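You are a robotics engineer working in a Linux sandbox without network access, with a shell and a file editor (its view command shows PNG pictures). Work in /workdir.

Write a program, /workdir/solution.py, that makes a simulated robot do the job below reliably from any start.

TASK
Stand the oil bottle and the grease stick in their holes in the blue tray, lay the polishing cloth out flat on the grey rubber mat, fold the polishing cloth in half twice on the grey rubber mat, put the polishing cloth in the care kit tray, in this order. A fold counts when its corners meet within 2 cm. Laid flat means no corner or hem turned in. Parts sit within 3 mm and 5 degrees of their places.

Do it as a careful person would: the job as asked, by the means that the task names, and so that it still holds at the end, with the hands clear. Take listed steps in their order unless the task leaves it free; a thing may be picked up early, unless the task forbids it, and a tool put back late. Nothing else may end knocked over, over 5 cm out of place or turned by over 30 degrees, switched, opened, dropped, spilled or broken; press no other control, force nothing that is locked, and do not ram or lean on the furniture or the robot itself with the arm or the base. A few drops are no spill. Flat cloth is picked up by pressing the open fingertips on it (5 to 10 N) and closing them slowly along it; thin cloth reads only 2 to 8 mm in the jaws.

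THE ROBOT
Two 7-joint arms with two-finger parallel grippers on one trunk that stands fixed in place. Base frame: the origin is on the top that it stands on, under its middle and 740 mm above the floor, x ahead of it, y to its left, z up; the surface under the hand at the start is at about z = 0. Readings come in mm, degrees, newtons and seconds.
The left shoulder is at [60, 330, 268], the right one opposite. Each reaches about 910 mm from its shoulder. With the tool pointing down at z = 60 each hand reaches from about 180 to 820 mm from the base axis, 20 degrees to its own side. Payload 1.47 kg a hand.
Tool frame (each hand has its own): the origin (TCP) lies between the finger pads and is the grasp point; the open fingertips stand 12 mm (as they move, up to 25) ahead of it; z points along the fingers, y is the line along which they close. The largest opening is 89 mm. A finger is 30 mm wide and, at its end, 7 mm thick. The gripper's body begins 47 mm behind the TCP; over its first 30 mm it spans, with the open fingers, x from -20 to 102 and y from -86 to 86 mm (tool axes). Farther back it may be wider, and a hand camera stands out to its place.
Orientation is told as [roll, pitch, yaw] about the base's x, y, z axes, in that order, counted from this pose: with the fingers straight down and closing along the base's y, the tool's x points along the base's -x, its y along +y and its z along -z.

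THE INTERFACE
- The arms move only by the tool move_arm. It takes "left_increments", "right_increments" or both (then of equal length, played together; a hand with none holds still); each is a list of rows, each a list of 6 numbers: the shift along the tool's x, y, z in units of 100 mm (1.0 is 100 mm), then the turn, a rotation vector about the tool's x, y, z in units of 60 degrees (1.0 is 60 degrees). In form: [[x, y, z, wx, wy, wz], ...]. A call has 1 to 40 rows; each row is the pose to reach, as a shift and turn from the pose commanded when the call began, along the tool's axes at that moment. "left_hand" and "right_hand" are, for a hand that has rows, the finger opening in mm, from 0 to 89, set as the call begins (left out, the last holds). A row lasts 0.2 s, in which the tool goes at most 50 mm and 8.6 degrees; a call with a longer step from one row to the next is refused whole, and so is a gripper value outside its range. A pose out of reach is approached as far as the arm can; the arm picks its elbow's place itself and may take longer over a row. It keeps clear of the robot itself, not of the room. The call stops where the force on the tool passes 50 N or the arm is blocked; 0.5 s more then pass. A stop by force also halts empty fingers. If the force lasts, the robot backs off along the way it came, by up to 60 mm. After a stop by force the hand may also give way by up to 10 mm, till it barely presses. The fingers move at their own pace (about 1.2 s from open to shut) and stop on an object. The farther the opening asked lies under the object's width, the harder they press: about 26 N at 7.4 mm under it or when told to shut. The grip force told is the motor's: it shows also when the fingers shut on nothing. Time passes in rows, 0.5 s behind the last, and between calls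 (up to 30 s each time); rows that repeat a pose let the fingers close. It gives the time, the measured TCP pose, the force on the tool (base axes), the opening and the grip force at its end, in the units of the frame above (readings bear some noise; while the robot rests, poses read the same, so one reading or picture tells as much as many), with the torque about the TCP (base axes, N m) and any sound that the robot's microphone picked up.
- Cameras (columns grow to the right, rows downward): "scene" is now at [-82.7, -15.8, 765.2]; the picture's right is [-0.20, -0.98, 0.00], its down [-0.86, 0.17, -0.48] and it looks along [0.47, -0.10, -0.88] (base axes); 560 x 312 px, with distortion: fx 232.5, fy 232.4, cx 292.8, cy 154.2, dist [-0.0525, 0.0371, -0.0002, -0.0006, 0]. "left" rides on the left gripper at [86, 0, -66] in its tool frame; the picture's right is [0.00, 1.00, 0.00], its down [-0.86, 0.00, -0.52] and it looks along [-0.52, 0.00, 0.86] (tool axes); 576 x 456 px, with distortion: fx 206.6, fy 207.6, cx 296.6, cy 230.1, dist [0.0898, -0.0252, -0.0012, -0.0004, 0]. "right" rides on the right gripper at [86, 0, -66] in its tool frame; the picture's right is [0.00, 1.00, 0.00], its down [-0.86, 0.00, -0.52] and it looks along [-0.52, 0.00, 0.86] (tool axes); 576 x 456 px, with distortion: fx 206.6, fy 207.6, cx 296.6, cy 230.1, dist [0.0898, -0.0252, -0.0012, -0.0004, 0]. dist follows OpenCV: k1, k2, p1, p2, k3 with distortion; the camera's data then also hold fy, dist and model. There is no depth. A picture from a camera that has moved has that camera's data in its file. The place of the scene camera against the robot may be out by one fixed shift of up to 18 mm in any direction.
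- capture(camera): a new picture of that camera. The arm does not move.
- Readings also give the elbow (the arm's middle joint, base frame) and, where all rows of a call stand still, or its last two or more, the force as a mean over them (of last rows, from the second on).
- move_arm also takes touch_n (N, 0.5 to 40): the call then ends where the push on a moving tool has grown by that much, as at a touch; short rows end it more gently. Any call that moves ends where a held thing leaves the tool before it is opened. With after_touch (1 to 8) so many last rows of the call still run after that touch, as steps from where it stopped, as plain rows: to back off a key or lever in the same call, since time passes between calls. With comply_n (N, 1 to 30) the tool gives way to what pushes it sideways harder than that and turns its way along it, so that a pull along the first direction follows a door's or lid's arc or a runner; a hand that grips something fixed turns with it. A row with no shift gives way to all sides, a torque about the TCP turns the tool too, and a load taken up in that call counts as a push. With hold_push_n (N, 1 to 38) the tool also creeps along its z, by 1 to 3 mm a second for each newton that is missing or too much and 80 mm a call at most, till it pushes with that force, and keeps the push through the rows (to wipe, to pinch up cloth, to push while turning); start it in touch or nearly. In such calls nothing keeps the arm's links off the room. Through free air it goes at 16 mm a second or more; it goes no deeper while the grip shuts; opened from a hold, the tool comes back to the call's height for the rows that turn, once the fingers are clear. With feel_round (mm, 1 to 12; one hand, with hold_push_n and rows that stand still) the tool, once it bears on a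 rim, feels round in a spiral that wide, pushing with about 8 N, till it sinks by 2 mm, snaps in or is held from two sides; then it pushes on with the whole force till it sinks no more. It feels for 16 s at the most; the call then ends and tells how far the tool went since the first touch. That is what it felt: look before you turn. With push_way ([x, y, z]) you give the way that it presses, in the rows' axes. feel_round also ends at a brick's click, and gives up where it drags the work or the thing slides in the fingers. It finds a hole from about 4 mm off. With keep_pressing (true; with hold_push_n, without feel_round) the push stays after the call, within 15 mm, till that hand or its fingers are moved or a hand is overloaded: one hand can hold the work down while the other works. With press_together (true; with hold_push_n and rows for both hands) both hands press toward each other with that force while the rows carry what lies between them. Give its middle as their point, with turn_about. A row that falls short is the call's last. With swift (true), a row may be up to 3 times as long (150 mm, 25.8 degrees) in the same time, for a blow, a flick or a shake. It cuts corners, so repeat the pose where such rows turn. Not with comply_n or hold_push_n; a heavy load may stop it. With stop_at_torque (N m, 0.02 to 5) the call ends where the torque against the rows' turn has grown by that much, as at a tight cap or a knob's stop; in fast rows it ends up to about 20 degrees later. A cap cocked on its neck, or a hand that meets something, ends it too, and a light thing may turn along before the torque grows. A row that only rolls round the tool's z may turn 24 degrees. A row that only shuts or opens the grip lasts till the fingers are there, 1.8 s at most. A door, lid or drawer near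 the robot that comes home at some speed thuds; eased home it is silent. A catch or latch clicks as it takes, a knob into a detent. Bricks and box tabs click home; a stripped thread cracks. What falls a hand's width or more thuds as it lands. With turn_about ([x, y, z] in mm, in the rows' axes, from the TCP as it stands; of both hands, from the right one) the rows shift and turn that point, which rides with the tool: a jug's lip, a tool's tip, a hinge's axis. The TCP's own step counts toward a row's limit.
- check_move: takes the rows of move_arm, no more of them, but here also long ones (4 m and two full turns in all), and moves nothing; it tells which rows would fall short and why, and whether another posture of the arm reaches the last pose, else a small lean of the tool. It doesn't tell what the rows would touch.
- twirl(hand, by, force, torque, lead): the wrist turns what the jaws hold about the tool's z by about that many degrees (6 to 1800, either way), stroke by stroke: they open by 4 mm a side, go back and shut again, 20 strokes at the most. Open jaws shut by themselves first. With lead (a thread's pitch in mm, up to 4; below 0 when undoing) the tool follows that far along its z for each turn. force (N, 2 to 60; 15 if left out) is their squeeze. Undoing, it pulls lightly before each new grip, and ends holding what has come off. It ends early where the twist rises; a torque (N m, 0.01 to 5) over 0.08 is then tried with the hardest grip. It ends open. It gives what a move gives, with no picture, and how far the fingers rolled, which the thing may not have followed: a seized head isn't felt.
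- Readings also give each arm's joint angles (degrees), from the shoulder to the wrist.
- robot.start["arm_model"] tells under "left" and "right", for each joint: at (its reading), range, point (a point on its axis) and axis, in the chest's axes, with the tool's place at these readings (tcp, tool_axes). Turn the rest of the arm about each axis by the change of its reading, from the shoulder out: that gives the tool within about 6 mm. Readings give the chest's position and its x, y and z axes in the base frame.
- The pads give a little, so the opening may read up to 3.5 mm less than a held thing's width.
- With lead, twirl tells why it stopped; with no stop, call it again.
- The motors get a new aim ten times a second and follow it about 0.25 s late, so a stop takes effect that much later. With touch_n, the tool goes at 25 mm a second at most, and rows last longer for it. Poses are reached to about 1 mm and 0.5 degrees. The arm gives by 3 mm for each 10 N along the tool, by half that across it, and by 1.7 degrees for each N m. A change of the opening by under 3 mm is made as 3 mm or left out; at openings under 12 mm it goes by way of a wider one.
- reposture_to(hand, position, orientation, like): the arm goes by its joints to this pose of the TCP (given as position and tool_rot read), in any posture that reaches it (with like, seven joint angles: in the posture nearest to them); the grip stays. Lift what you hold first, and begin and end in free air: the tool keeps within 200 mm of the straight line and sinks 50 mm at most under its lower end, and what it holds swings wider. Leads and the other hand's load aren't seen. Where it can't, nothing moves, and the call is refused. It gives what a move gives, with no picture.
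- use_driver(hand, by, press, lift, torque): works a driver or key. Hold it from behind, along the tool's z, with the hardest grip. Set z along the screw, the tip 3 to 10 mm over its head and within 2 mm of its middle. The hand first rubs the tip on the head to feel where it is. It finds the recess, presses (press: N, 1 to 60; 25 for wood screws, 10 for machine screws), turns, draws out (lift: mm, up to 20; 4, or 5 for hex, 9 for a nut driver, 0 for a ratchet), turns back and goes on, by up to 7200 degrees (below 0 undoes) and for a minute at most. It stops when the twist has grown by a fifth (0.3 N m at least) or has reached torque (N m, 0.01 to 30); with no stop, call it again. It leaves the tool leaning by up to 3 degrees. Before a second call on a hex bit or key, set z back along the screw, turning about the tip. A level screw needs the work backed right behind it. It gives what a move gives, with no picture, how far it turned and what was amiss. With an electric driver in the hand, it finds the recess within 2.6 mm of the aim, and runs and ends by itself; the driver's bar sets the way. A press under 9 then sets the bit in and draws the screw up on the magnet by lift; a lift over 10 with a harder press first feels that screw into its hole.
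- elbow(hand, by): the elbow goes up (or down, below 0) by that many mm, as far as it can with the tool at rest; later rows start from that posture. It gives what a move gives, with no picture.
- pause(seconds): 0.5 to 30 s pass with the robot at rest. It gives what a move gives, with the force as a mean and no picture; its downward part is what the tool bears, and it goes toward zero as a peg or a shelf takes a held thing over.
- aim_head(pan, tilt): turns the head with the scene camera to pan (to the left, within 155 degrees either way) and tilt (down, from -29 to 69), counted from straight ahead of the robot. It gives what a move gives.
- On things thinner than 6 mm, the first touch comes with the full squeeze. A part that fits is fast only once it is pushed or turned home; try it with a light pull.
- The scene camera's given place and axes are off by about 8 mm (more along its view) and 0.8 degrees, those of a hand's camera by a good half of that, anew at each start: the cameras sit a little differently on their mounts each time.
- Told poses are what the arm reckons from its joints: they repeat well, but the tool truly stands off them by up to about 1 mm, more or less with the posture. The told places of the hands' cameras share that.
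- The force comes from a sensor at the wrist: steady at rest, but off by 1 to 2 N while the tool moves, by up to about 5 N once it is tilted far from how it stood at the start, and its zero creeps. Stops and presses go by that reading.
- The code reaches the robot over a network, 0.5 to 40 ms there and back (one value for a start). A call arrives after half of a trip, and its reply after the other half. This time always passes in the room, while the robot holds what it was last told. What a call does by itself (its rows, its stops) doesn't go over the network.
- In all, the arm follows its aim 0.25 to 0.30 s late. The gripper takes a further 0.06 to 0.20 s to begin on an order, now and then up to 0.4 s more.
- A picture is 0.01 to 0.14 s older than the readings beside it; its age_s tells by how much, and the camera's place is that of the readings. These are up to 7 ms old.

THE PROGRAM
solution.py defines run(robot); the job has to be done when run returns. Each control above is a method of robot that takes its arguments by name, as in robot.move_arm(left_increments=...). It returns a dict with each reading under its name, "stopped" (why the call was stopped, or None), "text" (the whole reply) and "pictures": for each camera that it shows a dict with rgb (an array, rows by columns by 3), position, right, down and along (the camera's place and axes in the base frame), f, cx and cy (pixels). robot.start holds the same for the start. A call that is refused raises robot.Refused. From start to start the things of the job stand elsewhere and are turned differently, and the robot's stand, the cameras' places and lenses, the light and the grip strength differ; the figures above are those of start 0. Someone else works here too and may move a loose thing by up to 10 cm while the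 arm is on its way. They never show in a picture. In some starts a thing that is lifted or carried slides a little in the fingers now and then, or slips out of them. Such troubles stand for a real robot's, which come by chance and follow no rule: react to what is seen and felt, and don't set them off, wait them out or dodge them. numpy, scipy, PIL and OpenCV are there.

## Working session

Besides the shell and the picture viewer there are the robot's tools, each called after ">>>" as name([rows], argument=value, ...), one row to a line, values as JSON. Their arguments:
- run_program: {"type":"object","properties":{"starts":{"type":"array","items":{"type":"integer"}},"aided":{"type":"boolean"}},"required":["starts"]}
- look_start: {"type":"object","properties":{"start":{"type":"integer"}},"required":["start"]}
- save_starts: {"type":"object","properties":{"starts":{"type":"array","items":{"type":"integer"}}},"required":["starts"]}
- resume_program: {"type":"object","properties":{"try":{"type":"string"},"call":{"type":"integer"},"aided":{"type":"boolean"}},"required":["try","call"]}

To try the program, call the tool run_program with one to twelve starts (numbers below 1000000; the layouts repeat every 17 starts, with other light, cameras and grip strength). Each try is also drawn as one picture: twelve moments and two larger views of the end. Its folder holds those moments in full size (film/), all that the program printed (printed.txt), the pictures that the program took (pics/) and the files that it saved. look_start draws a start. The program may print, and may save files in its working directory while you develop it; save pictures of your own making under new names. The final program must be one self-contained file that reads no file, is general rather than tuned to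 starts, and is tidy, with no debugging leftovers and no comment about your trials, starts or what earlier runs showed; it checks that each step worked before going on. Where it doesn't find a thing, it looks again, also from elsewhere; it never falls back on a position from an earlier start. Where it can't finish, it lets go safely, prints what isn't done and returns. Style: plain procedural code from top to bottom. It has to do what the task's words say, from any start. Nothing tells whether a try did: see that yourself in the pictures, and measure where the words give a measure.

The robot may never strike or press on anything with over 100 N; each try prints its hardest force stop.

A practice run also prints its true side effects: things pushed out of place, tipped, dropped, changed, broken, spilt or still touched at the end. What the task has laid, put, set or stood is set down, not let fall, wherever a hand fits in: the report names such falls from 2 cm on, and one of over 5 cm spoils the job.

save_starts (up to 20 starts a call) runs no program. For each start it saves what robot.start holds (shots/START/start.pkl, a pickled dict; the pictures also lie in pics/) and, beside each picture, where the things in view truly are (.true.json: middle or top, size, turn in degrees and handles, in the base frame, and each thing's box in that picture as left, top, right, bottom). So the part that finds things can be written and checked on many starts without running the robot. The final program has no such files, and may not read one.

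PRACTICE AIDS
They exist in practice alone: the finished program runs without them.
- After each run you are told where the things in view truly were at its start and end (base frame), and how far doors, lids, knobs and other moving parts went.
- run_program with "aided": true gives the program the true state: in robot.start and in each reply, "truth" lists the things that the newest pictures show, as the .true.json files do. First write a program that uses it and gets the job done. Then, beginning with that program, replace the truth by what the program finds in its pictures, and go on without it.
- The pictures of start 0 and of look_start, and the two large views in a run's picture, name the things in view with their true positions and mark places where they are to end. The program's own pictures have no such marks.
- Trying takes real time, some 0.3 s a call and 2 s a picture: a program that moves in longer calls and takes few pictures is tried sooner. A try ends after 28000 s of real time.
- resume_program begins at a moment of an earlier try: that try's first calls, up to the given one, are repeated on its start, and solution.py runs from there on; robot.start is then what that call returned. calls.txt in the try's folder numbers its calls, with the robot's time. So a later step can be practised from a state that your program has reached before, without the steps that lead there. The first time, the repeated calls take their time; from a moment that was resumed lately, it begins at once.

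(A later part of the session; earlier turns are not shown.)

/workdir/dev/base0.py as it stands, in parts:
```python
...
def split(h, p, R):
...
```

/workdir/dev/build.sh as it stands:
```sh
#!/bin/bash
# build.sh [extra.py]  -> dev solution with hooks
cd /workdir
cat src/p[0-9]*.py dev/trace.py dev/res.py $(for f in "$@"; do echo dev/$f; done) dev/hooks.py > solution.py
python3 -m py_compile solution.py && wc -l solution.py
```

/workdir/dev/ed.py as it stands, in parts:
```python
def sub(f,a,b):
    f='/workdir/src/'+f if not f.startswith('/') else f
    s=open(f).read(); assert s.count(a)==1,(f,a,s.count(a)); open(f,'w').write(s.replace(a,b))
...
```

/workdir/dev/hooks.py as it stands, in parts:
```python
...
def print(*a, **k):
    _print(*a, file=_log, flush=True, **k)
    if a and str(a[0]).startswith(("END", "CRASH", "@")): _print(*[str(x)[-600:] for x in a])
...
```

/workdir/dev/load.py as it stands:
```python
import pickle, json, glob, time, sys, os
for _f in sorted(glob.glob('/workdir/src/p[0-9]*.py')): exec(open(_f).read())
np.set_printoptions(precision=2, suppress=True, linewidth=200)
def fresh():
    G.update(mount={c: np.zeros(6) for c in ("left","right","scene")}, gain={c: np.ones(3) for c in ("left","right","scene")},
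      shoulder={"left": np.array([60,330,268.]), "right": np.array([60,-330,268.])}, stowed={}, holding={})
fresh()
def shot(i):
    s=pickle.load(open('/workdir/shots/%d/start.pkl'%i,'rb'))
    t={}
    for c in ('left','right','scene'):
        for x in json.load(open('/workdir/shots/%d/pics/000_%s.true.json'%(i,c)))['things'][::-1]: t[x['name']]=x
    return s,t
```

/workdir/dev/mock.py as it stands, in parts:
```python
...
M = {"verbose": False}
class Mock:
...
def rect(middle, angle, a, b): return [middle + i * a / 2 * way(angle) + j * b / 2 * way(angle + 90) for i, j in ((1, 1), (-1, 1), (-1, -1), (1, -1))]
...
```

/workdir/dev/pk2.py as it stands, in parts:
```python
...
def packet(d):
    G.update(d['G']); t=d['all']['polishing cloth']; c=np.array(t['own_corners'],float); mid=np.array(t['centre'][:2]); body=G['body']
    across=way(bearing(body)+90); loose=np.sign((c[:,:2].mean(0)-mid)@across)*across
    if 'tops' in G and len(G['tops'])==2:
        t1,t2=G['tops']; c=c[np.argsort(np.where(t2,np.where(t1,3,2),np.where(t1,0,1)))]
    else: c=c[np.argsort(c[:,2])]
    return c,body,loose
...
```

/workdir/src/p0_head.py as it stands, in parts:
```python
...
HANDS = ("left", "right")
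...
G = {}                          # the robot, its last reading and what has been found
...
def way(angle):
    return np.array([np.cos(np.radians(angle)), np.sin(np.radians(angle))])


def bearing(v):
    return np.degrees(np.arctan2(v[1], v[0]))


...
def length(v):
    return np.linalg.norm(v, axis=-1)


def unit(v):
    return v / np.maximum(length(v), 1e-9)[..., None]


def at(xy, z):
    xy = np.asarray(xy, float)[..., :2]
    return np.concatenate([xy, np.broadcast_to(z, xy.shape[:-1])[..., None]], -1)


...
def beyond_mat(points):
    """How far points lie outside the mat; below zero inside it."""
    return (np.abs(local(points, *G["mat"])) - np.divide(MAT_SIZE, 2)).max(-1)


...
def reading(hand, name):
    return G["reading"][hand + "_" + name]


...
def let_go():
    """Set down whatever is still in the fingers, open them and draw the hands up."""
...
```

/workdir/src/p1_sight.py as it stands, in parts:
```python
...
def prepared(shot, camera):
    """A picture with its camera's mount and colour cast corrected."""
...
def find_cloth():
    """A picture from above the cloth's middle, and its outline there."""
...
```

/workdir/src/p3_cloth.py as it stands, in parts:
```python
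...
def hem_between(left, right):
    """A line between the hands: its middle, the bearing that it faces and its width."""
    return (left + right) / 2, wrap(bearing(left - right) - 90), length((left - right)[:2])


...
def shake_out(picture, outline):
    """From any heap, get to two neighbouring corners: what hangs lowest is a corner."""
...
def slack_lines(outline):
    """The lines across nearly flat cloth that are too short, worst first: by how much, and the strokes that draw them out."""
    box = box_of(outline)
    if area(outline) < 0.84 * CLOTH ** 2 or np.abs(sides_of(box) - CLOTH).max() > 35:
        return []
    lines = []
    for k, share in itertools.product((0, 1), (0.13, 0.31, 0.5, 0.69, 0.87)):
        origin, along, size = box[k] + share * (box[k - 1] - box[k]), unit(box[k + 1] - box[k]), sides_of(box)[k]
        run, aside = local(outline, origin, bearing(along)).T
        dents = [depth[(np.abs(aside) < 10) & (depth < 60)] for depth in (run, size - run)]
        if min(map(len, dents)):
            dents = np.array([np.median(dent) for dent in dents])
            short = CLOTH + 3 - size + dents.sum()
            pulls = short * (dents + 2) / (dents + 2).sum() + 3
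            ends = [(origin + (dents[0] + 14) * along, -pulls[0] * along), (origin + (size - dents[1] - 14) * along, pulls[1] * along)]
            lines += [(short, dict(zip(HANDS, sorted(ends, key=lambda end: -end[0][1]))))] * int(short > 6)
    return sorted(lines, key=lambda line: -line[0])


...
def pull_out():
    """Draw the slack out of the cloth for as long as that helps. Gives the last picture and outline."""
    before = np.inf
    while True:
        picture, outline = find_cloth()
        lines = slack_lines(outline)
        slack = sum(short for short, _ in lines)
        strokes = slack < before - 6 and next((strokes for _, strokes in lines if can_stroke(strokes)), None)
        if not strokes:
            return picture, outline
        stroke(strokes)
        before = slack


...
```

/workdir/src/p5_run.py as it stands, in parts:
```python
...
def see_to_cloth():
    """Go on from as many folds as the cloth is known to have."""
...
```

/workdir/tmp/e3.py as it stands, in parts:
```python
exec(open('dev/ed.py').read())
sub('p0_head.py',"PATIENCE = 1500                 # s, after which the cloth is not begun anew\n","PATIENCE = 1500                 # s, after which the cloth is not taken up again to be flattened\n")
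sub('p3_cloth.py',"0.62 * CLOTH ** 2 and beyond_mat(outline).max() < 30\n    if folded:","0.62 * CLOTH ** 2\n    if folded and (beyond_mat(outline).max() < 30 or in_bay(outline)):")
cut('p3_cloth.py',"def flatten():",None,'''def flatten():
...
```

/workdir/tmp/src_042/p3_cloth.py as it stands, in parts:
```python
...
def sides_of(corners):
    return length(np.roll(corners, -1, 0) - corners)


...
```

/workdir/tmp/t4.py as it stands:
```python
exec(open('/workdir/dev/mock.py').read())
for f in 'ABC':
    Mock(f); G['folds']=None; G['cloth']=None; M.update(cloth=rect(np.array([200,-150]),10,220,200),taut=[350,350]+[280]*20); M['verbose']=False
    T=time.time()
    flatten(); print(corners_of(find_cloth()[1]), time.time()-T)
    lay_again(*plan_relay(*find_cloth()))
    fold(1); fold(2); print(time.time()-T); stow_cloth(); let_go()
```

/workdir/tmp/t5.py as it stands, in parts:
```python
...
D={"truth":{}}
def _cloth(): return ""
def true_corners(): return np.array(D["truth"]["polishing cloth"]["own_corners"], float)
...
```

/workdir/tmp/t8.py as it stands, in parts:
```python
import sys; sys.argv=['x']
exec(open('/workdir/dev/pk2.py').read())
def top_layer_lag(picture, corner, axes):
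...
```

View /workdir/tmp/a.png

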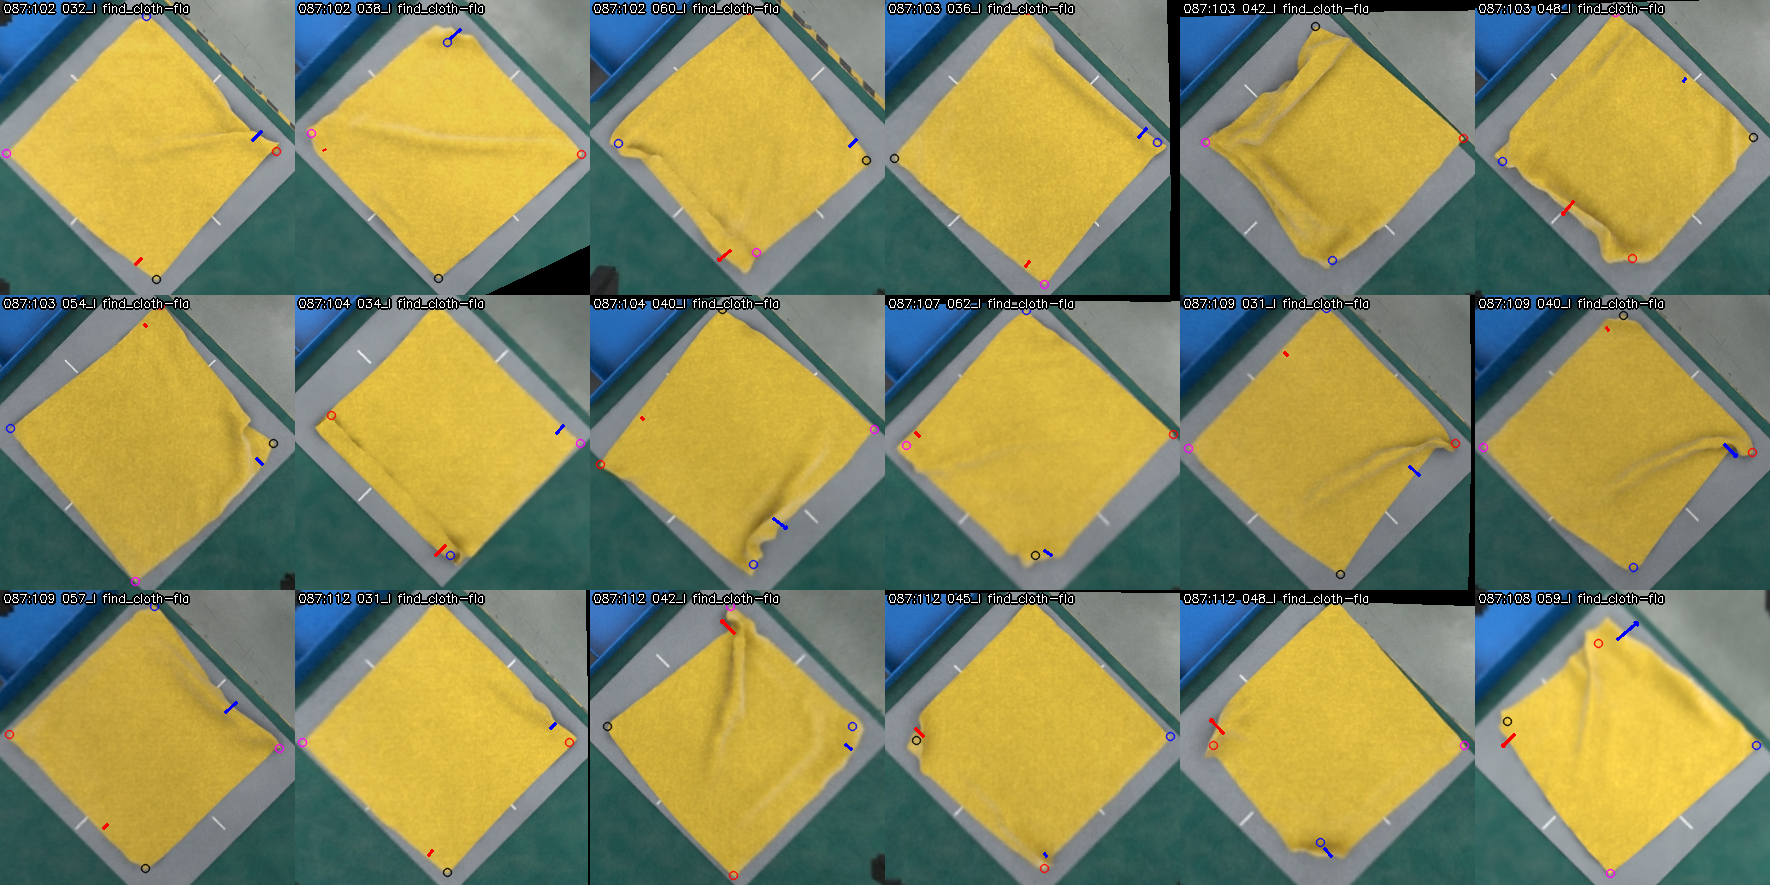

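```bash
cd /workdir; cat > tmp/e4.py <<'E'
exec(open('dev/ed.py').read())
sub('p3_cloth.py','''            lines += [(short, dict(zip(HANDS, sorted(ends, key=lambda end: -end[0][1]))))] * int(short > 6)
''','''            if short > 6:
                # Near a corner the fingers may come down on the wrinkle itself.
                lines.append((short * (1 if 0.2 < share < 0.8 else 0.7), dict(zip(HANDS, sorted(ends, key=lambda end: -end[0][1])))))
''')
sub('p3_cloth.py',"worst first: by how much, and the strokes","worst first: each its slack, and the strokes")
sub('p3_cloth.py',"slack < before - 6 and","slack < before - 4 and")
E
python3 tmp/e4.py
cat > dev/x6.py <<'E'
PATIENCE = 880
import os
START = int(os.getcwd().split("start")[-1]) if "start" in os.getcwd().split("/")[-1] else 0
def _after(name, text, then=None):
    f = globals()[name]
    def _w(*a, **k):
        out = f(*a, **k)
        print(text(*a), "t%.0f" % G["reading"]["t"], _cloth())
        if then: then()
        return out
    globals()[name] = _w
_after("shake_out", lambda *a: "# shaken")
_after("lay_again", lambda *a: "# relaid")
_after("pinch_top", lambda *a: "# TOP PINCHED")
_after("lies_spread", lambda c: "# FLAT? " + ("none" if c is None else "%s mat %.0f" % (sides_of(c).round(), beyond_mat(c).max())))
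_sl = slack_lines
def slack_lines(outline):
    lines = _sl(outline); print("#c <%s>" % ",".join("%.0f" % s for s, _ in lines)); return lines
_st = stroke
def stroke(strokes):
    _st(strokes)
    if G["folds"] == 2: say("STROKED %s" % [s.round().tolist() for _, s in strokes.values()])
    else: print("#c P%s=%.2f" % ("/".join("%.0f" % length(s) for _, s in strokes.values()), D["truth"]["polishing cloth"]["lies_open"]))
_cs = corner_seen
def corner_seen(picture, corner, inward):
    q, fault = _cs(picture, corner, inward); c = true_corners(); k = length(c[:, :2] - q).argmin()
    print("#c %d f%.0f(%.0f,z%.0f)" % (k, fault, length(c[k, :2] - q), c[k, 2]))
    return q, fault
_after("flatten", lambda: "# FLAT sides %s z %s" % (sides_of(true_corners()).round(), true_corners()[:, 2]))
_pl = play
def play(*a, **k):
    s = _pl(*a, **k)
    if s and "touch_n" not in k and "left the tool" not in s: print("# STOP", s[:120], reading("left", "joint angles"), reading("right", "joint angles"))
    return s
_ld = lay_down
def lay_down(grips, stations):
    centre, facing, _ = hem_between(*map(fingertips, HANDS)); ahead = (true_corners()[:, :2] - centre[:2]) @ way(facing)
    _ld(grips, stations)
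    body = unit((stations[4][0] - stations[-1][0])[:2]); side = np.sign(body @ way(hem_between(*map(fingertips, HANDS))[1]))
    G["tops"] = G.get("tops", [])[-1:] + [side * ahead > 0]
    G["roll"] = np.degrees(np.arccos(stations[-1][1][2, 2]))
def layers_true():
    t1, t2 = G["tops"]; return true_corners()[np.argsort(np.where(t2, np.where(t1, 3, 2), np.where(t1, 0, 1)))]
def frame():
    return np.array([G["body"], way(bearing(G["body"]) + G["loose"])])
def offs():
    c = layers_true(); l = (c[:, :2] - c[:3, :2].mean(0)) @ frame().T
    return " ".join("(%3.0f %3.0f z%2.0f)" % (*p, z) for p, z in zip(l, c[:, 2])) + " max %.0f" % max(length(a - b) for a in c for b in c)
def say(what): print("# " + what, offs(), "t%.0f" % G["reading"]["t"], _cloth())
def fold1_text():
    c, top = true_corners(), G["tops"][-1]; t = way(bearing(G["body"]) + 90); out = []
    for e in (1, -1):
        ks = np.argsort(e * c[:, :2] @ t)[2:]; ks = ks[np.argsort(top[ks])]; d = c[ks[1]] - c[ks[0]]
        out.append("T-B (%3.0f out %3.0f) zB%2.0f zT%2.0f" % (d[:2] @ G["body"], e * d[:2] @ t, c[ks[0], 2], c[ks[1], 2]))
    return " | ".join(out)
_after("fold", lambda n: "# FOLD1 " + fold1_text() if n == 1 else "# FOLD2 r%.0f " % G["roll"] + offs())
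_tl = top_layer_lag
def top_layer_lag(corner, axes):
    corner, lag = _tl(corner, axes); l = layers_true()[:, :2] @ axes.T
    print("#c LAG%s~%s" % (str(lag.round().astype(int).tolist()).replace(" ", ""), str((l.max(0) - l[3]).round().astype(int).tolist()).replace(" ", "")))
    return corner, lag
_rm = require_meeting
def require_meeting(lag, most):
    if FORCE.get(START) == most and not G.get("forced") and G["reading"]["t"] < 560:
        G["forced"] = True; lag = np.array([99, 0])
    _rm(lag, most)
FORCE = {120: 16, 124: 20, 128: 16, 130: 20}
_dib = draw_into_bay
def draw_into_bay(edge, inward):
    G["drawing"] = True
    try: _dib(edge, inward)
    finally: G["drawing"] = False
    say("DRAWN")
_tu = take_up
def take_up(hands):
    if G.get("drawing"): say("pinched g%.1f" % reading("left", "finger_gap"))
    _tu(hands)
    if G.get("drawing"): print("#c gap%.1f" % reading("left", "finger_gap"))
_after("stow_cloth", lambda: "# STOWED " + offs())
E
cat dev/trace.py dev/res.py; cat tmp/t5.py; sed -i 's/fold(1); fold(2); print(time.time()-T); stow_cloth()/M["cloth"]=rect(*G["mat"],318,333); pull_out(); M["cloth"]=rect(*G["mat"],333,333); fold(1); fold(2); even_on_mat(); print(time.time()-T); stow_cloth()/' tmp/t4.py; python3 tmp/t4.py 2>&1 | tail -30
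```

```text
open_trace = "find_mat find_tray held_offset find_part relay_part insert_part stow_part tip_near smooth pinch_corners close_on in_reach pinch_edge drag_out trail_out plan_relay lay_flat shake_out stretch plan_fold fold hem_ahead edge_middle flatten stow_cloth pinch_top draw_into_bay on_one_level".split()

def resume(robot):
    """rebuild G from the saved picture nearest before this moment"""
    import glob
    t, best = robot.start["t"], None
    for folder in FOLDERS:
        for f in sorted(glob.glob("/workdir/runs/%s/v*.pkl" % folder))[::-1]:
            d = pickle.load(open(f, "rb"))
            if abs(d["reading"]["t"] - t) < 0.25 and length(np.subtract(d["reading"]["left_position"], robot.start["left_position"])) < 2 \
               and length(np.subtract(d["reading"]["right_position"], robot.start["right_position"])) < 2:
                best = f; break
            if d["reading"]["t"] < t - 1: break
        if best: break
    print("@ resumed", best)
    D["pic"] = d["pic"]; G.update(d["G"]); G.update(robot=robot, reading=robot.start); G["survey"]["rgb"] = G["survey"]["rgb"].astype(np.float32); D["truth"].update({k: v for k, v in d["all"].items() if k not in D["truth"]})
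def true_corners():
    return np.array(D["truth"]["polishing cloth"]["own_corners"], float)
exec(open('/workdir/dev/mock.py').read())
D={"truth":{}}
def _cloth(): return ""
def true_corners(): return np.array(D["truth"]["polishing cloth"]["own_corners"], float)
def settruth(c,mid): D["truth"]["polishing cloth"]={"own_corners":at(np.array(c),np.array([4,6,9,16.])),"centre":at(mid,5)}; D["truth"]["care kit tray"]={"centre":[0,0,0]}
def _f(out,n):
    if n==2:
        c=G['cloth']+82*G['body']+82*G['loose']; settruth([c+np.random.randn(2)*4 for _ in range(4)],G['cloth']); G['tops']=[np.array([1,0,0,1],bool),np.array([0,0,1,1],bool)]
after('fold',_f)
def _d(*a):
    across=way(bearing(G['body'])+90)*M['s']; c=G['cloth']+82*G['body']+82*across; settruth([c,c,c,c-15*G['body']],G['cloth'])
after('draw_into_bay',_d)
exec(open('/workdir/dev/x5.py').read())
for k,f in enumerate('ABAB'):
    Mock(f); START=k; M['s']=(1,1,-1,-1)[k]; G['folds']=None; G['cloth']=None; M.update(cloth=rect(*G['mat'],330,330),taut=[280]*20); M['verbose']=False
    settruth(M['cloth'],G['mat'][0]); G['reading']['t']=0
    flatten(); lay_again(*plan_relay(*find_cloth()))
    fold(1); print('body1',G['body']); fold(2); print('body2',G['body'],'loose',G['loose']); stow_cloth(); let_go()
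[[ 258.34    3.98]
 [ 491.02 -228.84]
 [ 723.73    3.97]
 [ 490.94  236.74]] 2.753974199295044
23.139468669891357
[[ 188.26    4.03]
 [ 420.95 -228.78]
 [ 653.77    4.04]
 [ 421.06  236.74]] 2.6900722980499268
lay_down r [558. -64. 150.] [ 0.  0. 87.] J7 121 OVER 6
22.741010904312134
[[130.41 364.58]
 [130.53  35.52]
 [459.55  35.3 ]
 [459.47 364.49]] 2.4574029445648193
22.85945963859558
```

```bash
cd /workdir; cat > tmp/t10.py <<'E'
import sys; sys.argv=['x']
exec(open('/workdir/dev/pk2.py').read())
for f in sorted(glob.glob('/workdir/runs/087_start*/v*peek_top*.pkl')):
    d=pickle.load(open(f,'rb'))
    c,body,loose=packet(d); pic=prepared(d['pic'],d['cam']); F=np.array([body,loose]); l=c[:,:2]@F.T
    look_down=lambda *a: pic
    corner,lag=top_layer_lag(l.max(0)@F+np.random.randn(2)*3,F)
    print(f.split('/')[-2].replace('_start',':'),G.get('tag',''),'seen',lag.round(),'true',(l.max(0)-l[3]).round(),'corner err',(corner@F.T-l.max(0)).round(),'z%.0f'%c[3,2],'max %.0f'%max(length(a-b) for a in c for b in c))
E
python3 tmp/t10.py
cat > tmp/t5.py <<'E'
exec(open('/workdir/dev/mock.py').read())
D={"truth":{}}
def _cloth(): return ""
def true_corners(): return np.array(D["truth"]["polishing cloth"]["own_corners"], float)
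def settruth(c,mid): D["truth"]["polishing cloth"]={"own_corners":at(np.array(c),np.array([4,6,9,16.])),"centre":at(mid,5),"lies_open":1}; D["truth"]["care kit tray"]={"centre":[0,0,0]}
exec(open('/workdir/dev/'+sys.argv[1]).read())
def hem_depth(*a): return M['lag'].pop(0) if M['lag'] else 2
for k,f in enumerate('AB'):
    Mock(f); START=k; G['folds']=None; G['cloth']=None; M.update(cloth=rect(*G['mat'],322,333),taut=[280]*20,lag=[3,9,3,3,15,2]); M['verbose']=False
    settruth(M['cloth'],G['mat'][0]); G['reading']['t']=0
    see_to_cloth(); G['folds']=None; G['dice']; shake_out(*find_cloth()); let_go()
E
python3 tmp/t5.py x6.py 2>&1 | tail -50; dev/build.sh x6.py
```

```text
087:100 fold2 seen [8. 4.] true [7. 2.] corner err [-1.  3.] z9 max 10
087:100 wiped seen [0. 5.] true [3. 2.] corner err [-0.  2.] z9 max 10
087:100 drawn seen [20.  0.] true [18.  0.] corner err [-1.  1.] z10 max 18
087:100 end seen [9. 0.] true [9. 0.] corner err [-0.  2.] z10 max 13
087:101 fold2 seen [10. 12.] true [ 8. 13.] corner err [-0.  2.] z14 max 15
087:101 wiped seen [2. 1.] true [3. 5.] corner err [2. 1.] z10 max 12
087:101 drawn seen [2. 0.] true [2. 4.] corner err [-1.  2.] z12 max 19
087:101 end seen [2. 1.] true [2. 4.] corner err [-0.  2.] z12 max 19
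087:104 fold2 seen [3. 1.] true [2. 7.] corner err [-0.  1.] z8 max 8
087:104 wiped seen [0. 3.] true [2. 5.] corner err [-0.  2.] z8 max 8
087:104 drawn seen [2. 1.] true [0. 4.] corner err [-0. -0.] z9 max 6
087:104 end seen [4. 1.] true [0. 4.] corner err [-0. -0.] z9 max 6
087:107 fold2 seen [22.  0.] true [18.  6.] corner err [-1.  0.] z7 max 20
087:107 wiped seen [1. 0.] true [3. 5.] corner err [-1.  1.] z9 max 24
087:107 drawn seen [8. 0.] true [4. 4.] corner err [-1. -1.] z9 max 33
087:107 end seen [8. 0.] true [4. 4.] corner err [-1. -1.] z9 max 33
087:110 fold2 seen [12.  8.] true [ 9. 10.] corner err [ 0. -3.] z13 max 13
087:110 wiped seen [9. 7.] true [4. 8.] corner err [-1. -2.] z12 max 14
087:110 drawn seen [20.  1.] true [18.  1.] corner err [-1. -2.] z10 max 19
087:110 end seen [13.  0.] true [16.  0.] corner err [-1.  3.] z10 max 19
087:111 fold2 seen [4. 1.] true [5. 2.] corner err [-0. -0.] z11 max 14
087:111 wiped seen [2. 0.] true [2. 3.] corner err [-1. -1.] z10 max 15
087:111 drawn seen [0. 3.] true [0. 2.] corner err [-1.  2.] z11 max 13
087:111 end seen [0. 1.] true [0. 2.] corner err [-1.  1.] z11 max 13
# relaid t0 
#c <>
# FLAT? [329. 329. 329. 329.] mat -20 t0 
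#c 1 f1(4,z6)
#c 2 f1(4,z9)
#c 3 f2(4,z16)
#c 0 f1(4,z4)
# FLAT sides [322. 333. 322. 333.] z [ 4.  6.  9. 16.] t0 
# FOLD1 T-B (322 out  86) zB 9 zT 6 | T-B (322 out -86) zB16 zT 4 t0 
# FOLD2 r35 ( 81 233 z 4) (-154  -3 z16) ( 73 -230 z 9) (309   5 z 6) max 463 t0 
#c LAG[3,9]~[0,228]
# STROKED [[0.0, 7.0]] ( 81 233 z 4) (-154  -3 z16) ( 73 -230 z 9) (309   5 z 6) max 463 t0 
#c LAG[3,3]~[0,228]
# pinched g4.5 ( 81 233 z 4) (-154  -3 z16) ( 73 -230 z 9) (309   5 z 6) max 463 t0 
#c gap4.5
# DRAWN (-107 222 z 4) (-107 -111 z16) (215 -111 z 9) (215 222 z 6) max 463 t0 
#c LAG[15,2]~[0,0]
# STROKED [[-31.0, -31.0]] (-107 222 z 4) (-107 -111 z16) (215 -111 z 9) (215 222 z 6) max 463 t0 
#c LAG[2,2]~[0,0]
# STROKED [[-1.0, -1.0]] (-107 222 z 4) (-107 -111 z16) (215 -111 z 9) (215 222 z 6) max 463 t0 
#c LAG[2,2]~[0,0]
# STOWED (-107 222 z 4) (-107 -111 z16) (215 -111 z 9) (215 222 z 6) max 463 t0 
# TOP PINCHED t0 
# shaken t0 
#c <12,12,12,8,8>
#c P9/9=1.00
#c <12,12,12,8,8>
# FLAT? [333. 321. 333. 321.] mat -18 t0 
#c 1 f2(2,z6)
#c 2 f2(2,z9)
#c 3 f2(2,z16)
#c 0 f2(2,z4)
# FLAT sides [322. 333. 322. 333.] z [ 4.  6.  9. 16.] t0 
# FOLD1 T-B (322 out  86) zB 9 zT 6 | T-B (322 out -86) zB16 zT 4 t0 
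move r [558. -64. 150.] [ 0.  0. 87.] J7 121 OVER 6
# FOLD2 r42 ( 81 233 z 4) (-154  -3 z16) ( 73 -230 z 9) (309   5 z 6) max 463 t0 
#c LAG[3,9]~[0,228]
# STROKED [[0.0, 7.0]] ( 81 233 z 4) (-154  -3 z16) ( 73 -230 z 9) (309   5 z 6) max 463 t0 
#c LAG[3,3]~[0,228]
# pinched g4.5 ( 81 233 z 4) (-154  -3 z16) ( 73 -230 z 9) (309   5 z 6) max 463 t0 
#c gap4.5
# DRAWN (-107 222 z 4) (-107 -111 z16) (215 -111 z 9) (215 222 z 6) max 463 t0 
#c LAG[15,2]~[0,0]
# STROKED [[-31.0, -31.0]] (-107 222 z 4) (-107 -111 z16) (215 -111 z 9) (215 222 z 6) max 463 t0 
#c LAG[2,2]~[0,0]
# STROKED [[-1.0, -1.0]] (-107 222 z 4) (-107 -111 z16) (215 -111 z 9) (215 222 z 6) max 463 t0 
#c LAG[2,2]~[0,0]
# STOWED (-107 222 z 4) (-107 -111 z16) (215 -111 z 9) (215 222 z 6) max 463 t0 
# TOP PINCHED t0 
# shaken t0 
2123 solution.py
```

>>> run_program(starts=[120,121,122,123,124,125,126,127,128,129,130,131], aided=true)

```text
start 120: the program ran to its end; ended at 754 s after 440 calls; force stops 0; side effects: none; picture: runs/088_start120/film.png
truly, at the start (base frame, mm): rail oil bottle middle [341.0, -310.0, 47.0], turned 86.0 degrees; grease stick middle [238.0, -353.0, 32.0], turned 35.0 degrees; polishing cloth middle [94.0, -140.0, 21.0], its own corners [[26.0, -224.0, 1.0], [30.0, -101.0, 3.0], [213.0, -136.0, 1.0], [172.0, -257.0, 1.0]], 29% lying open; grey rubber mat top [421.0, 4.0, 3.0], turned 45.0 degrees; care kit tray top [696.0, 223.0, 4.0], turned 45.0 degrees
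truly, at the end (base frame, mm): rail oil bottle middle [544.0, 275.0, 53.0], turned 164.0 degrees; grease stick middle [639.0, 372.0, 38.0], turned 134.0 degrees; polishing cloth middle [666.0, 196.0, 10.0], its own corners [[583.0, 173.0, 5.0], [560.0, 196.0, 37.0], [563.0, 192.0, 33.0], [586.0, 169.0, 21.0]], 26% lying open; grey rubber mat top [421.0, 4.0, 3.0], turned 45.0 degrees; care kit tray top [694.0, 220.0, 4.0], turned 45.0 degrees; ball bearing middle [398.0, 623.0, 11.0], turned 52.0 degrees; spare bearing bin middle [375.0, 644.0, 35.0], turned 47.0 degrees; ball bearing middle [314.0, 620.0, 11.0], turned 52.0 degrees; ball bearing middle [435.0, 668.0, 11.0], turned 43.0 degrees; ball bearing middle [353.0, 665.0, 11.0], turned 46.0 degrees; ball bearing middle [392.0, 705.0, 11.0], turned 42.0 degrees; care kit tray middle [673.0, 242.0, 15.0], turned 45.0 degrees
END C [[583,173,5],[560,196,37],[563,192,33],[586,169,21]] top 37 open 0.26 r [544 275  53] t0 g [639 372  38] t0 real 2008

start 121: the program ran to its end; ended at 465 s after 252 calls; force stops 2, the hardest at 50 N; side effects: none; picture: runs/088_start121/film.png
truly, at the start (base frame, mm): rail oil bottle middle [335.0, -291.0, 47.0], turned 10.0 degrees; grease stick middle [269.0, -391.0, 32.0], turned 32.0 degrees; polishing cloth middle [149.0, -114.0, 21.0], its own corners [[71.0, -188.0, 1.0], [102.0, -72.0, 1.0], [257.0, -110.0, 4.0], [263.0, -213.0, 1.0]], 30% lying open; grey rubber mat top [421.0, 4.0, 3.0], turned 45.0 degrees; care kit tray top [696.0, 223.0, 4.0], turned 45.0 degrees; care kit tray middle [675.0, 244.0, 15.0], turned 45.0 degrees
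truly, at the end (base frame, mm): rail oil bottle middle [546.0, 277.0, 53.0], turned 78.0 degrees; grease stick middle [642.0, 373.0, 38.0], turned 141.0 degrees; polishing cloth middle [691.0, 215.0, 8.0], its own corners [[581.0, 216.0, 6.0], [578.0, 213.0, 10.0], [573.0, 217.0, 12.0], [586.0, 220.0, 13.0]], 27% lying open; grey rubber mat top [421.0, 4.0, 3.0], turned 45.0 degrees; care kit tray top [697.0, 223.0, 4.0], turned 45.0 degrees; ball bearing middle [398.0, 623.0, 11.0], turned 52.0 degrees; spare bearing bin middle [375.0, 644.0, 35.0], turned 47.0 degrees; ball bearing middle [435.0, 668.0, 11.0], turned 43.0 degrees; ball bearing middle [353.0, 665.0, 11.0], turned 46.0 degrees; ball bearing middle [392.0, 705.0, 11.0], turned 42.0 degrees; care kit tray middle [675.0, 244.0, 15.0], turned 45.0 degrees
END C [[581,216,6],[578,213,10],[573,217,12],[586,220,13]] top 23 open 0.27 r [546 277  53] t0 g [642 373  38] t0 real 1137

start 122: the program ran to its end; ended at 1086 s after 606 calls; force stops 19, the hardest at 70 N; side effects: none; picture: runs/088_start122/film.png
truly, at the start (base frame, mm): rail oil bottle middle [364.0, -288.0, 47.0], turned 104.0 degrees; grease stick middle [426.0, -323.0, 32.0], turned -8.0 degrees; polishing cloth middle [202.0, -149.0, 17.0], its own corners [[175.0, -255.0, 1.0], [129.0, -136.0, 1.0], [291.0, -80.0, 1.0], [338.0, -200.0, 1.0]], 34% lying open; grey rubber mat top [295.0, 200.0, 3.0], turned 90.0 degrees; care kit tray top [335.0, 550.0, 4.0], turned 90.0 degrees; care kit tray middle [305.0, 550.0, 15.0], turned 90.0 degrees
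truly, at the end (base frame, mm): rail oil bottle middle [190.0, 483.0, 53.0], turned -124.0 degrees; grease stick middle [190.0, 617.0, 38.0], turned 141.0 degrees; polishing cloth middle [308.0, 210.0, 7.0], its own corners [[163.0, 35.0, 4.0], [152.0, 355.0, 4.0], [449.0, 390.0, 4.0], [455.0, 65.0, 4.0]], 87% lying open; grey rubber mat top [295.0, 200.0, 3.0], turned 90.0 degrees; care kit tray top [335.0, 550.0, 4.0], turned 90.0 degrees; care kit tray middle [305.0, 550.0, 15.0], turned 90.0 degrees; red tape gun middle [281.0, -764.0, 29.0], turned -170.0 degrees
END C [[163,35,4],[152,355,4],[449,390,4],[455,65,4]] top 31 open 0.87 r [190 483  53] t0 g [190 617  38] t0 real 3081

start 123: the program ran to its end; ended at 626 s after 336 calls; force stops 0; side effects: none; picture: runs/088_start123/film.png
truly, at the start (base frame, mm): rail oil bottle middle [424.0, -268.0, 47.0], turned 171.0 degrees; grease stick middle [254.0, -351.0, 32.0], turned 160.0 degrees; polishing cloth middle [185.0, -189.0, 21.0], its own corners [[85.0, -235.0, 1.0], [143.0, -126.0, 1.0], [287.0, -209.0, 1.0], [263.0, -322.0, 1.0]], 32% lying open; grey rubber mat top [491.0, 4.0, 3.0], turned 45.0 degrees; care kit tray top [767.0, 223.0, 4.0], turned 45.0 degrees
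truly, at the end (base frame, mm): rail oil bottle middle [615.0, 277.0, 53.0], turned -120.0 degrees; grease stick middle [712.0, 373.0, 38.0], turned -105.0 degrees; polishing cloth middle [754.0, 194.0, 9.0], its own corners [[642.0, 192.0, 10.0], [644.0, 187.0, 10.0], [654.0, 177.0, 7.0], [651.0, 185.0, 25.0]], 25% lying open; grey rubber mat top [491.0, 4.0, 3.0], turned 45.0 degrees; care kit tray top [767.0, 223.0, 4.0], turned 45.0 degrees; spare bearing bin middle [445.0, 643.0, 35.0], turned 47.0 degrees; ball bearing middle [469.0, 623.0, 11.0], turned 52.0 degrees; ball bearing middle [424.0, 665.0, 11.0], turned 46.0 degrees; ball bearing middle [506.0, 668.0, 11.0], turned 43.0 degrees; ball bearing middle [463.0, 705.0, 11.0], turned 42.0 degrees
END C [[642,192,10],[644,187,10],[654,177,7],[651,185,25]] top 38 open 0.25 r [615 277  53] t0 g [712 373  38] t0 real 1506

start 124: the program ran to its end; ended at 569 s after 312 calls; force stops 0; side effects: none; picture: runs/088_start124/film.png
truly, at the start (base frame, mm): rail oil bottle middle [328.0, -231.0, 47.0], turned 63.0 degrees; grease stick middle [249.0, -431.0, 32.0], turned 11.0 degrees; polishing cloth middle [151.0, -128.0, 20.0], its own corners [[69.0, -194.0, 1.0], [106.0, -78.0, 1.0], [282.0, -141.0, 6.0], [219.0, -255.0, 1.0]], 30% lying open; grey rubber mat top [421.0, 4.0, 3.0], turned 45.0 degrees; care kit tray top [696.0, 223.0, 4.0], turned 45.0 degrees; care kit tray middle [675.0, 244.0, 15.0], turned 45.0 degrees
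truly, at the end (base frame, mm): rail oil bottle middle [548.0, 277.0, 53.0], turned 120.0 degrees; grease stick middle [643.0, 374.0, 38.0], turned 126.0 degrees; polishing cloth middle [671.0, 202.0, 8.0], its own corners [[564.0, 198.0, 5.0], [563.0, 203.0, 15.0], [563.0, 199.0, 8.0], [564.0, 199.0, 7.0]], 26% lying open; grey rubber mat top [421.0, 4.0, 3.0], turned 45.0 degrees; care kit tray top [698.0, 223.0, 4.0], turned 45.0 degrees; ball bearing middle [398.0, 623.0, 11.0], turned 52.0 degrees; spare bearing bin middle [375.0, 644.0, 35.0], turned 47.0 degrees; ball bearing middle [314.0, 620.0, 11.0], turned 52.0 degrees; ball bearing middle [435.0, 668.0, 11.0], turned 43.0 degrees; ball bearing middle [353.0, 665.0, 11.0], turned 46.0 degrees; ball bearing middle [392.0, 705.0, 11.0], turned 42.0 degrees; care kit tray middle [677.0, 244.0, 15.0], turned 45.0 degrees
END C [[564,198,5],[563,203,15],[563,199,8],[564,199,7]] top 21 open 0.26 r [548 277  53] t0 g [643 374  38] t0 real 1449

start 125: the program ran to its end; ended at 655 s after 360 calls; force stops 1, the hardest at 50 N; side effects: none; picture: runs/088_start125/film.png
truly, at the start (base frame, mm): rail oil bottle middle [393.0, -293.0, 47.0], turned 39.0 degrees; grease stick middle [324.0, -353.0, 32.0], turned 163.0 degrees; polishing cloth middle [208.0, -165.0, 19.0], its own corners [[120.0, -215.0, 1.0], [166.0, -111.0, 1.0], [317.0, -199.0, 1.0], [258.0, -293.0, 1.0]], 30% lying open; grey rubber mat top [491.0, 4.0, 3.0], turned 45.0 degrees; care kit tray top [767.0, 223.0, 4.0], turned 45.0 degrees
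truly, at the end (base frame, mm): rail oil bottle middle [615.0, 278.0, 53.0], turned 112.0 degrees; grease stick middle [711.0, 374.0, 38.0], turned -104.0 degrees; polishing cloth middle [747.0, 201.0, 8.0], its own corners [[637.0, 193.0, 6.0], [640.0, 190.0, 8.0], [638.0, 194.0, 18.0], [637.0, 194.0, 5.0]], 26% lying open; grey rubber mat top [491.0, 4.0, 3.0], turned 45.0 degrees; care kit tray top [766.0, 223.0, 4.0], turned 45.0 degrees; ball bearing middle [385.0, 620.0, 11.0], turned 52.0 degrees; spare bearing bin middle [445.0, 644.0, 35.0], turned 47.0 degrees; ball bearing middle [469.0, 623.0, 11.0], turned 52.0 degrees; ball bearing middle [423.0, 665.0, 11.0], turned 46.0 degrees; ball bearing middle [506.0, 668.0, 11.0], turned 43.0 degrees; ball bearing middle [462.0, 705.0, 11.0], turned 42.0 degrees
END C [[637,193,6],[640,190,8],[638,194,18],[637,194,5]] top 20 open 0.26 r [615 278  53] t0 g [711 374  38] t0 real 1481

start 126: the program ran to its end; ended at 791 s after 441 calls; force stops 0; side effects: none; picture: runs/088_start126/film.png
truly, at the start (base frame, mm): rail oil bottle middle [389.0, -267.0, 47.0], turned 133.0 degrees; grease stick middle [273.0, -380.0, 32.0], turned -116.0 degrees; polishing cloth middle [200.0, -181.0, 23.0], its own corners [[94.0, -222.0, 1.0], [164.0, -114.0, 1.0], [308.0, -204.0, 1.0], [315.0, -289.0, 1.0]], 29% lying open; grey rubber mat top [491.0, 4.0, 3.0], turned 45.0 degrees; care kit tray top [767.0, 223.0, 4.0], turned 45.0 degrees
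truly, at the end (base frame, mm): rail oil bottle middle [618.0, 278.0, 53.0], turned -161.0 degrees; grease stick middle [714.0, 374.0, 38.0], turned 137.0 degrees; polishing cloth middle [754.0, 196.0, 9.0], its own corners [[660.0, 178.0, 10.0], [663.0, 170.0, 5.0], [653.0, 179.0, 5.0], [656.0, 185.0, 27.0]], 26% lying open; grey rubber mat top [491.0, 4.0, 3.0], turned 45.0 degrees; care kit tray top [768.0, 223.0, 4.0], turned 45.0 degrees; spare bearing bin middle [445.0, 644.0, 35.0], turned 47.0 degrees; ball bearing middle [469.0, 623.0, 11.0], turned 52.0 degrees; ball bearing middle [423.0, 665.0, 11.0], turned 46.0 degrees; ball bearing middle [506.0, 668.0, 11.0], turned 43.0 degrees; ball bearing middle [462.0, 705.0, 11.0], turned 42.0 degrees
END C [[660,178,10],[663,170,5],[653,179,5],[656,185,27]] top 28 open 0.26 r [618 278  53] t0 g [714 374  38] t0 real 1692

start 127: the program ran to its end; ended at 546 s after 307 calls; force stops 0; side effects: none; picture: runs/088_start127/film.png
truly, at the start (base frame, mm): rail oil bottle middle [296.0, -363.0, 47.0], turned -149.0 degrees; grease stick middle [366.0, -320.0, 32.0], turned -125.0 degrees; polishing cloth middle [203.0, -164.0, 20.0], its own corners [[122.0, -221.0, 1.0], [141.0, -112.0, 1.0], [316.0, -171.0, 1.0], [338.0, -253.0, 1.0]], 29% lying open; grey rubber mat top [491.0, 4.0, 3.0], turned 45.0 degrees; care kit tray top [767.0, 223.0, 4.0], turned 45.0 degrees
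truly, at the end (base frame, mm): rail oil bottle middle [617.0, 276.0, 53.0], turned -59.0 degrees; grease stick middle [713.0, 374.0, 38.0], turned -37.0 degrees; polishing cloth middle [741.0, 197.0, 9.0], its own corners [[637.0, 195.0, 7.0], [647.0, 190.0, 6.0], [650.0, 182.0, 5.0], [636.0, 196.0, 26.0]], 25% lying open; grey rubber mat top [491.0, 4.0, 3.0], turned 45.0 degrees; care kit tray top [768.0, 223.0, 4.0], turned 45.0 degrees; ball bearing middle [385.0, 620.0, 11.0], turned 52.0 degrees; spare bearing bin middle [445.0, 644.0, 35.0], turned 47.0 degrees; ball bearing middle [469.0, 623.0, 11.0], turned 52.0 degrees; ball bearing middle [423.0, 665.0, 11.0], turned 46.0 degrees; ball bearing middle [506.0, 668.0, 11.0], turned 43.0 degrees; ball bearing middle [462.0, 705.0, 11.0], turned 42.0 degrees
END C [[637,195,7],[647,190,6],[650,182,5],[636,196,26]] top 28 open 0.25 r [617 276  53] t0 g [713 374  38] t0 real 1303

start 128: the program ran to its end; ended at 1118 s after 634 calls; force stops 0; side effects: none; picture: runs/088_start128/film.png
truly, at the start (base frame, mm): rail oil bottle middle [381.0, -262.0, 47.0], turned 49.0 degrees; grease stick middle [341.0, -375.0, 32.0], turned 75.0 degrees; polishing cloth middle [222.0, -111.0, 23.0], its own corners [[154.0, -187.0, 1.0], [157.0, -67.0, 1.0], [311.0, -87.0, 4.0], [229.0, -199.0, 4.0]], 29% lying open; grey rubber mat top [491.0, 4.0, 3.0], turned 45.0 degrees; care kit tray top [767.0, 223.0, 4.0], turned 45.0 degrees; care kit tray middle [746.0, 244.0, 15.0], turned 45.0 degrees
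truly, at the end (base frame, mm): rail oil bottle middle [617.0, 276.0, 53.0], turned 120.0 degrees; grease stick middle [713.0, 373.0, 38.0], turned 166.0 degrees; polishing cloth middle [766.0, 223.0, 8.0], its own corners [[652.0, 216.0, 12.0], [663.0, 226.0, 5.0], [652.0, 217.0, 6.0], [653.0, 214.0, 7.0]], 25% lying open; grey rubber mat top [491.0, 4.0, 3.0], turned 45.0 degrees; care kit tray top [768.0, 223.0, 4.0], turned 45.0 degrees; ball bearing middle [385.0, 620.0, 11.0], turned 52.0 degrees; spare bearing bin middle [445.0, 643.0, 35.0], turned 47.0 degrees; ball bearing middle [469.0, 623.0, 11.0], turned 52.0 degrees; ball bearing middle [424.0, 665.0, 11.0], turned 46.0 degrees; ball bearing middle [463.0, 705.0, 11.0], turned 42.0 degrees
END C [[652,216,12],[663,226,5],[652,217,6],[653,214,7]] top 23 open 0.25 r [617 276  53] t0 g [713 373  38] t0 real 3041

start 129: the program ran to its end; ended at 933 s after 519 calls; force stops 0; side effects: none; picture: runs/088_start129/film.png
truly, at the start (base frame, mm): rail oil bottle middle [284.0, -412.0, 47.0], turned 117.0 degrees; grease stick middle [319.0, -365.0, 32.0], turned -125.0 degrees; polishing cloth middle [210.0, -163.0, 17.0], its own corners [[133.0, -238.0, 1.0], [137.0, -117.0, 1.0], [326.0, -133.0, 3.0], [357.0, -206.0, 1.0]], 31% lying open; grey rubber mat top [491.0, 4.0, 3.0], turned 45.0 degrees; care kit tray top [767.0, 223.0, 4.0], turned 45.0 degrees
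truly, at the end (base frame, mm): rail oil bottle middle [615.0, 278.0, 53.0], turned -147.0 degrees; grease stick middle [711.0, 375.0, 38.0], turned -33.0 degrees; polishing cloth middle [748.0, 199.0, 8.0], its own corners [[638.0, 193.0, 15.0], [641.0, 193.0, 5.0], [641.0, 190.0, 5.0], [645.0, 186.0, 7.0]], 26% lying open; grey rubber mat top [491.0, 4.0, 3.0], turned 45.0 degrees; care kit tray top [766.0, 224.0, 4.0], turned 45.0 degrees; ball bearing middle [385.0, 620.0, 11.0], turned 52.0 degrees; spare bearing bin middle [445.0, 644.0, 35.0], turned 47.0 degrees; ball bearing middle [469.0, 623.0, 11.0], turned 52.0 degrees; ball bearing middle [423.0, 665.0, 11.0], turned 46.0 degrees; ball bearing middle [506.0, 668.0, 11.0], turned 43.0 degrees; ball bearing middle [462.0, 705.0, 11.0], turned 42.0 degrees
END C [[638,193,15],[641,193,5],[641,190,5],[645,186,7]] top 20 open 0.26 r [615 278  53] t0 g [711 375  38] t0 real 2705

start 130: the program ran to its end; ended at 998 s after 553 calls; force stops 0; side effects: none; picture: runs/088_start130/film.png
truly, at the start (base frame, mm): rail oil bottle middle [264.0, -402.0, 47.0], turned -178.0 degrees; grease stick middle [375.0, -309.0, 32.0], turned 38.0 degrees; polishing cloth middle [234.0, -154.0, 18.0], its own corners [[162.0, -225.0, 1.0], [171.0, -105.0, 2.0], [330.0, -138.0, 4.0], [355.0, -232.0, 1.0]], 28% lying open; grey rubber mat top [491.0, 4.0, 3.0], turned 45.0 degrees; care kit tray top [767.0, 223.0, 4.0], turned 45.0 degrees
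truly, at the end (base frame, mm): rail oil bottle middle [617.0, 276.0, 53.0], turned -85.0 degrees; grease stick middle [713.0, 374.0, 38.0], turned 119.0 degrees; polishing cloth middle [741.0, 201.0, 9.0], its own corners [[639.0, 193.0, 7.0], [638.0, 195.0, 5.0], [638.0, 198.0, 5.0], [638.0, 193.0, 27.0]], 25% lying open; grey rubber mat top [491.0, 4.0, 3.0], turned 45.0 degrees; care kit tray top [768.0, 223.0, 4.0], turned 45.0 degrees; ball bearing middle [385.0, 620.0, 11.0], turned 52.0 degrees; spare bearing bin middle [445.0, 644.0, 35.0], turned 47.0 degrees; ball bearing middle [469.0, 623.0, 11.0], turned 52.0 degrees; ball bearing middle [423.0, 665.0, 11.0], turned 46.0 degrees; ball bearing middle [506.0, 668.0, 11.0], turned 43.0 degrees; ball bearing middle [462.0, 705.0, 11.0], turned 42.0 degrees
END C [[639,193,7],[638,195,5],[638,198,5],[638,193,27]] top 28 open 0.25 r [617 276  53] t0 g [713 374  38] t0 real 2714

start 131: the program ran to its end; ended at 597 s after 331 calls; force stops 0; side effects: none; picture: runs/088_start131/film.png
truly, at the start (base frame, mm): rail oil bottle middle [208.0, -389.0, 47.0], turned -156.0 degrees; grease stick middle [276.0, -384.0, 32.0], turned 138.0 degrees; polishing cloth middle [232.0, -144.0, 20.0], its own corners [[158.0, -224.0, 1.0], [161.0, -102.0, 3.0], [328.0, -138.0, 4.0], [303.0, -259.0, 1.0]], 32% lying open; grey rubber mat top [491.0, 4.0, 3.0], turned 45.0 degrees; care kit tray top [767.0, 223.0, 4.0], turned 45.0 degrees; care kit tray middle [746.0, 244.0, 15.0], turned 45.0 degrees
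truly, at the end (base frame, mm): rail oil bottle middle [616.0, 276.0, 53.0], turned -59.0 degrees; grease stick middle [712.0, 374.0, 38.0], turned -126.0 degrees; polishing cloth middle [743.0, 197.0, 11.0], its own corners [[630.0, 201.0, 10.0], [640.0, 193.0, 18.0], [635.0, 198.0, 19.0], [648.0, 183.0, 5.0]], 24% lying open; grey rubber mat top [491.0, 4.0, 3.0], turned 45.0 degrees; care kit tray top [767.0, 223.0, 4.0], turned 45.0 degrees; ball bearing middle [385.0, 620.0, 11.0], turned 52.0 degrees; spare bearing bin middle [445.0, 644.0, 35.0], turned 47.0 degrees; ball bearing middle [469.0, 623.0, 11.0], turned 52.0 degrees; ball bearing middle [423.0, 665.0, 11.0], turned 46.0 degrees; ball bearing middle [506.0, 668.0, 11.0], turned 43.0 degrees; ball bearing middle [462.0, 705.0, 11.0], turned 42.0 degrees
END C [[630,201,10],[640,193,18],[635,198,19],[648,183,5]] top 34 open 0.24 r [616 276  53] t0 g [712 374  38] t0 real 1331
```

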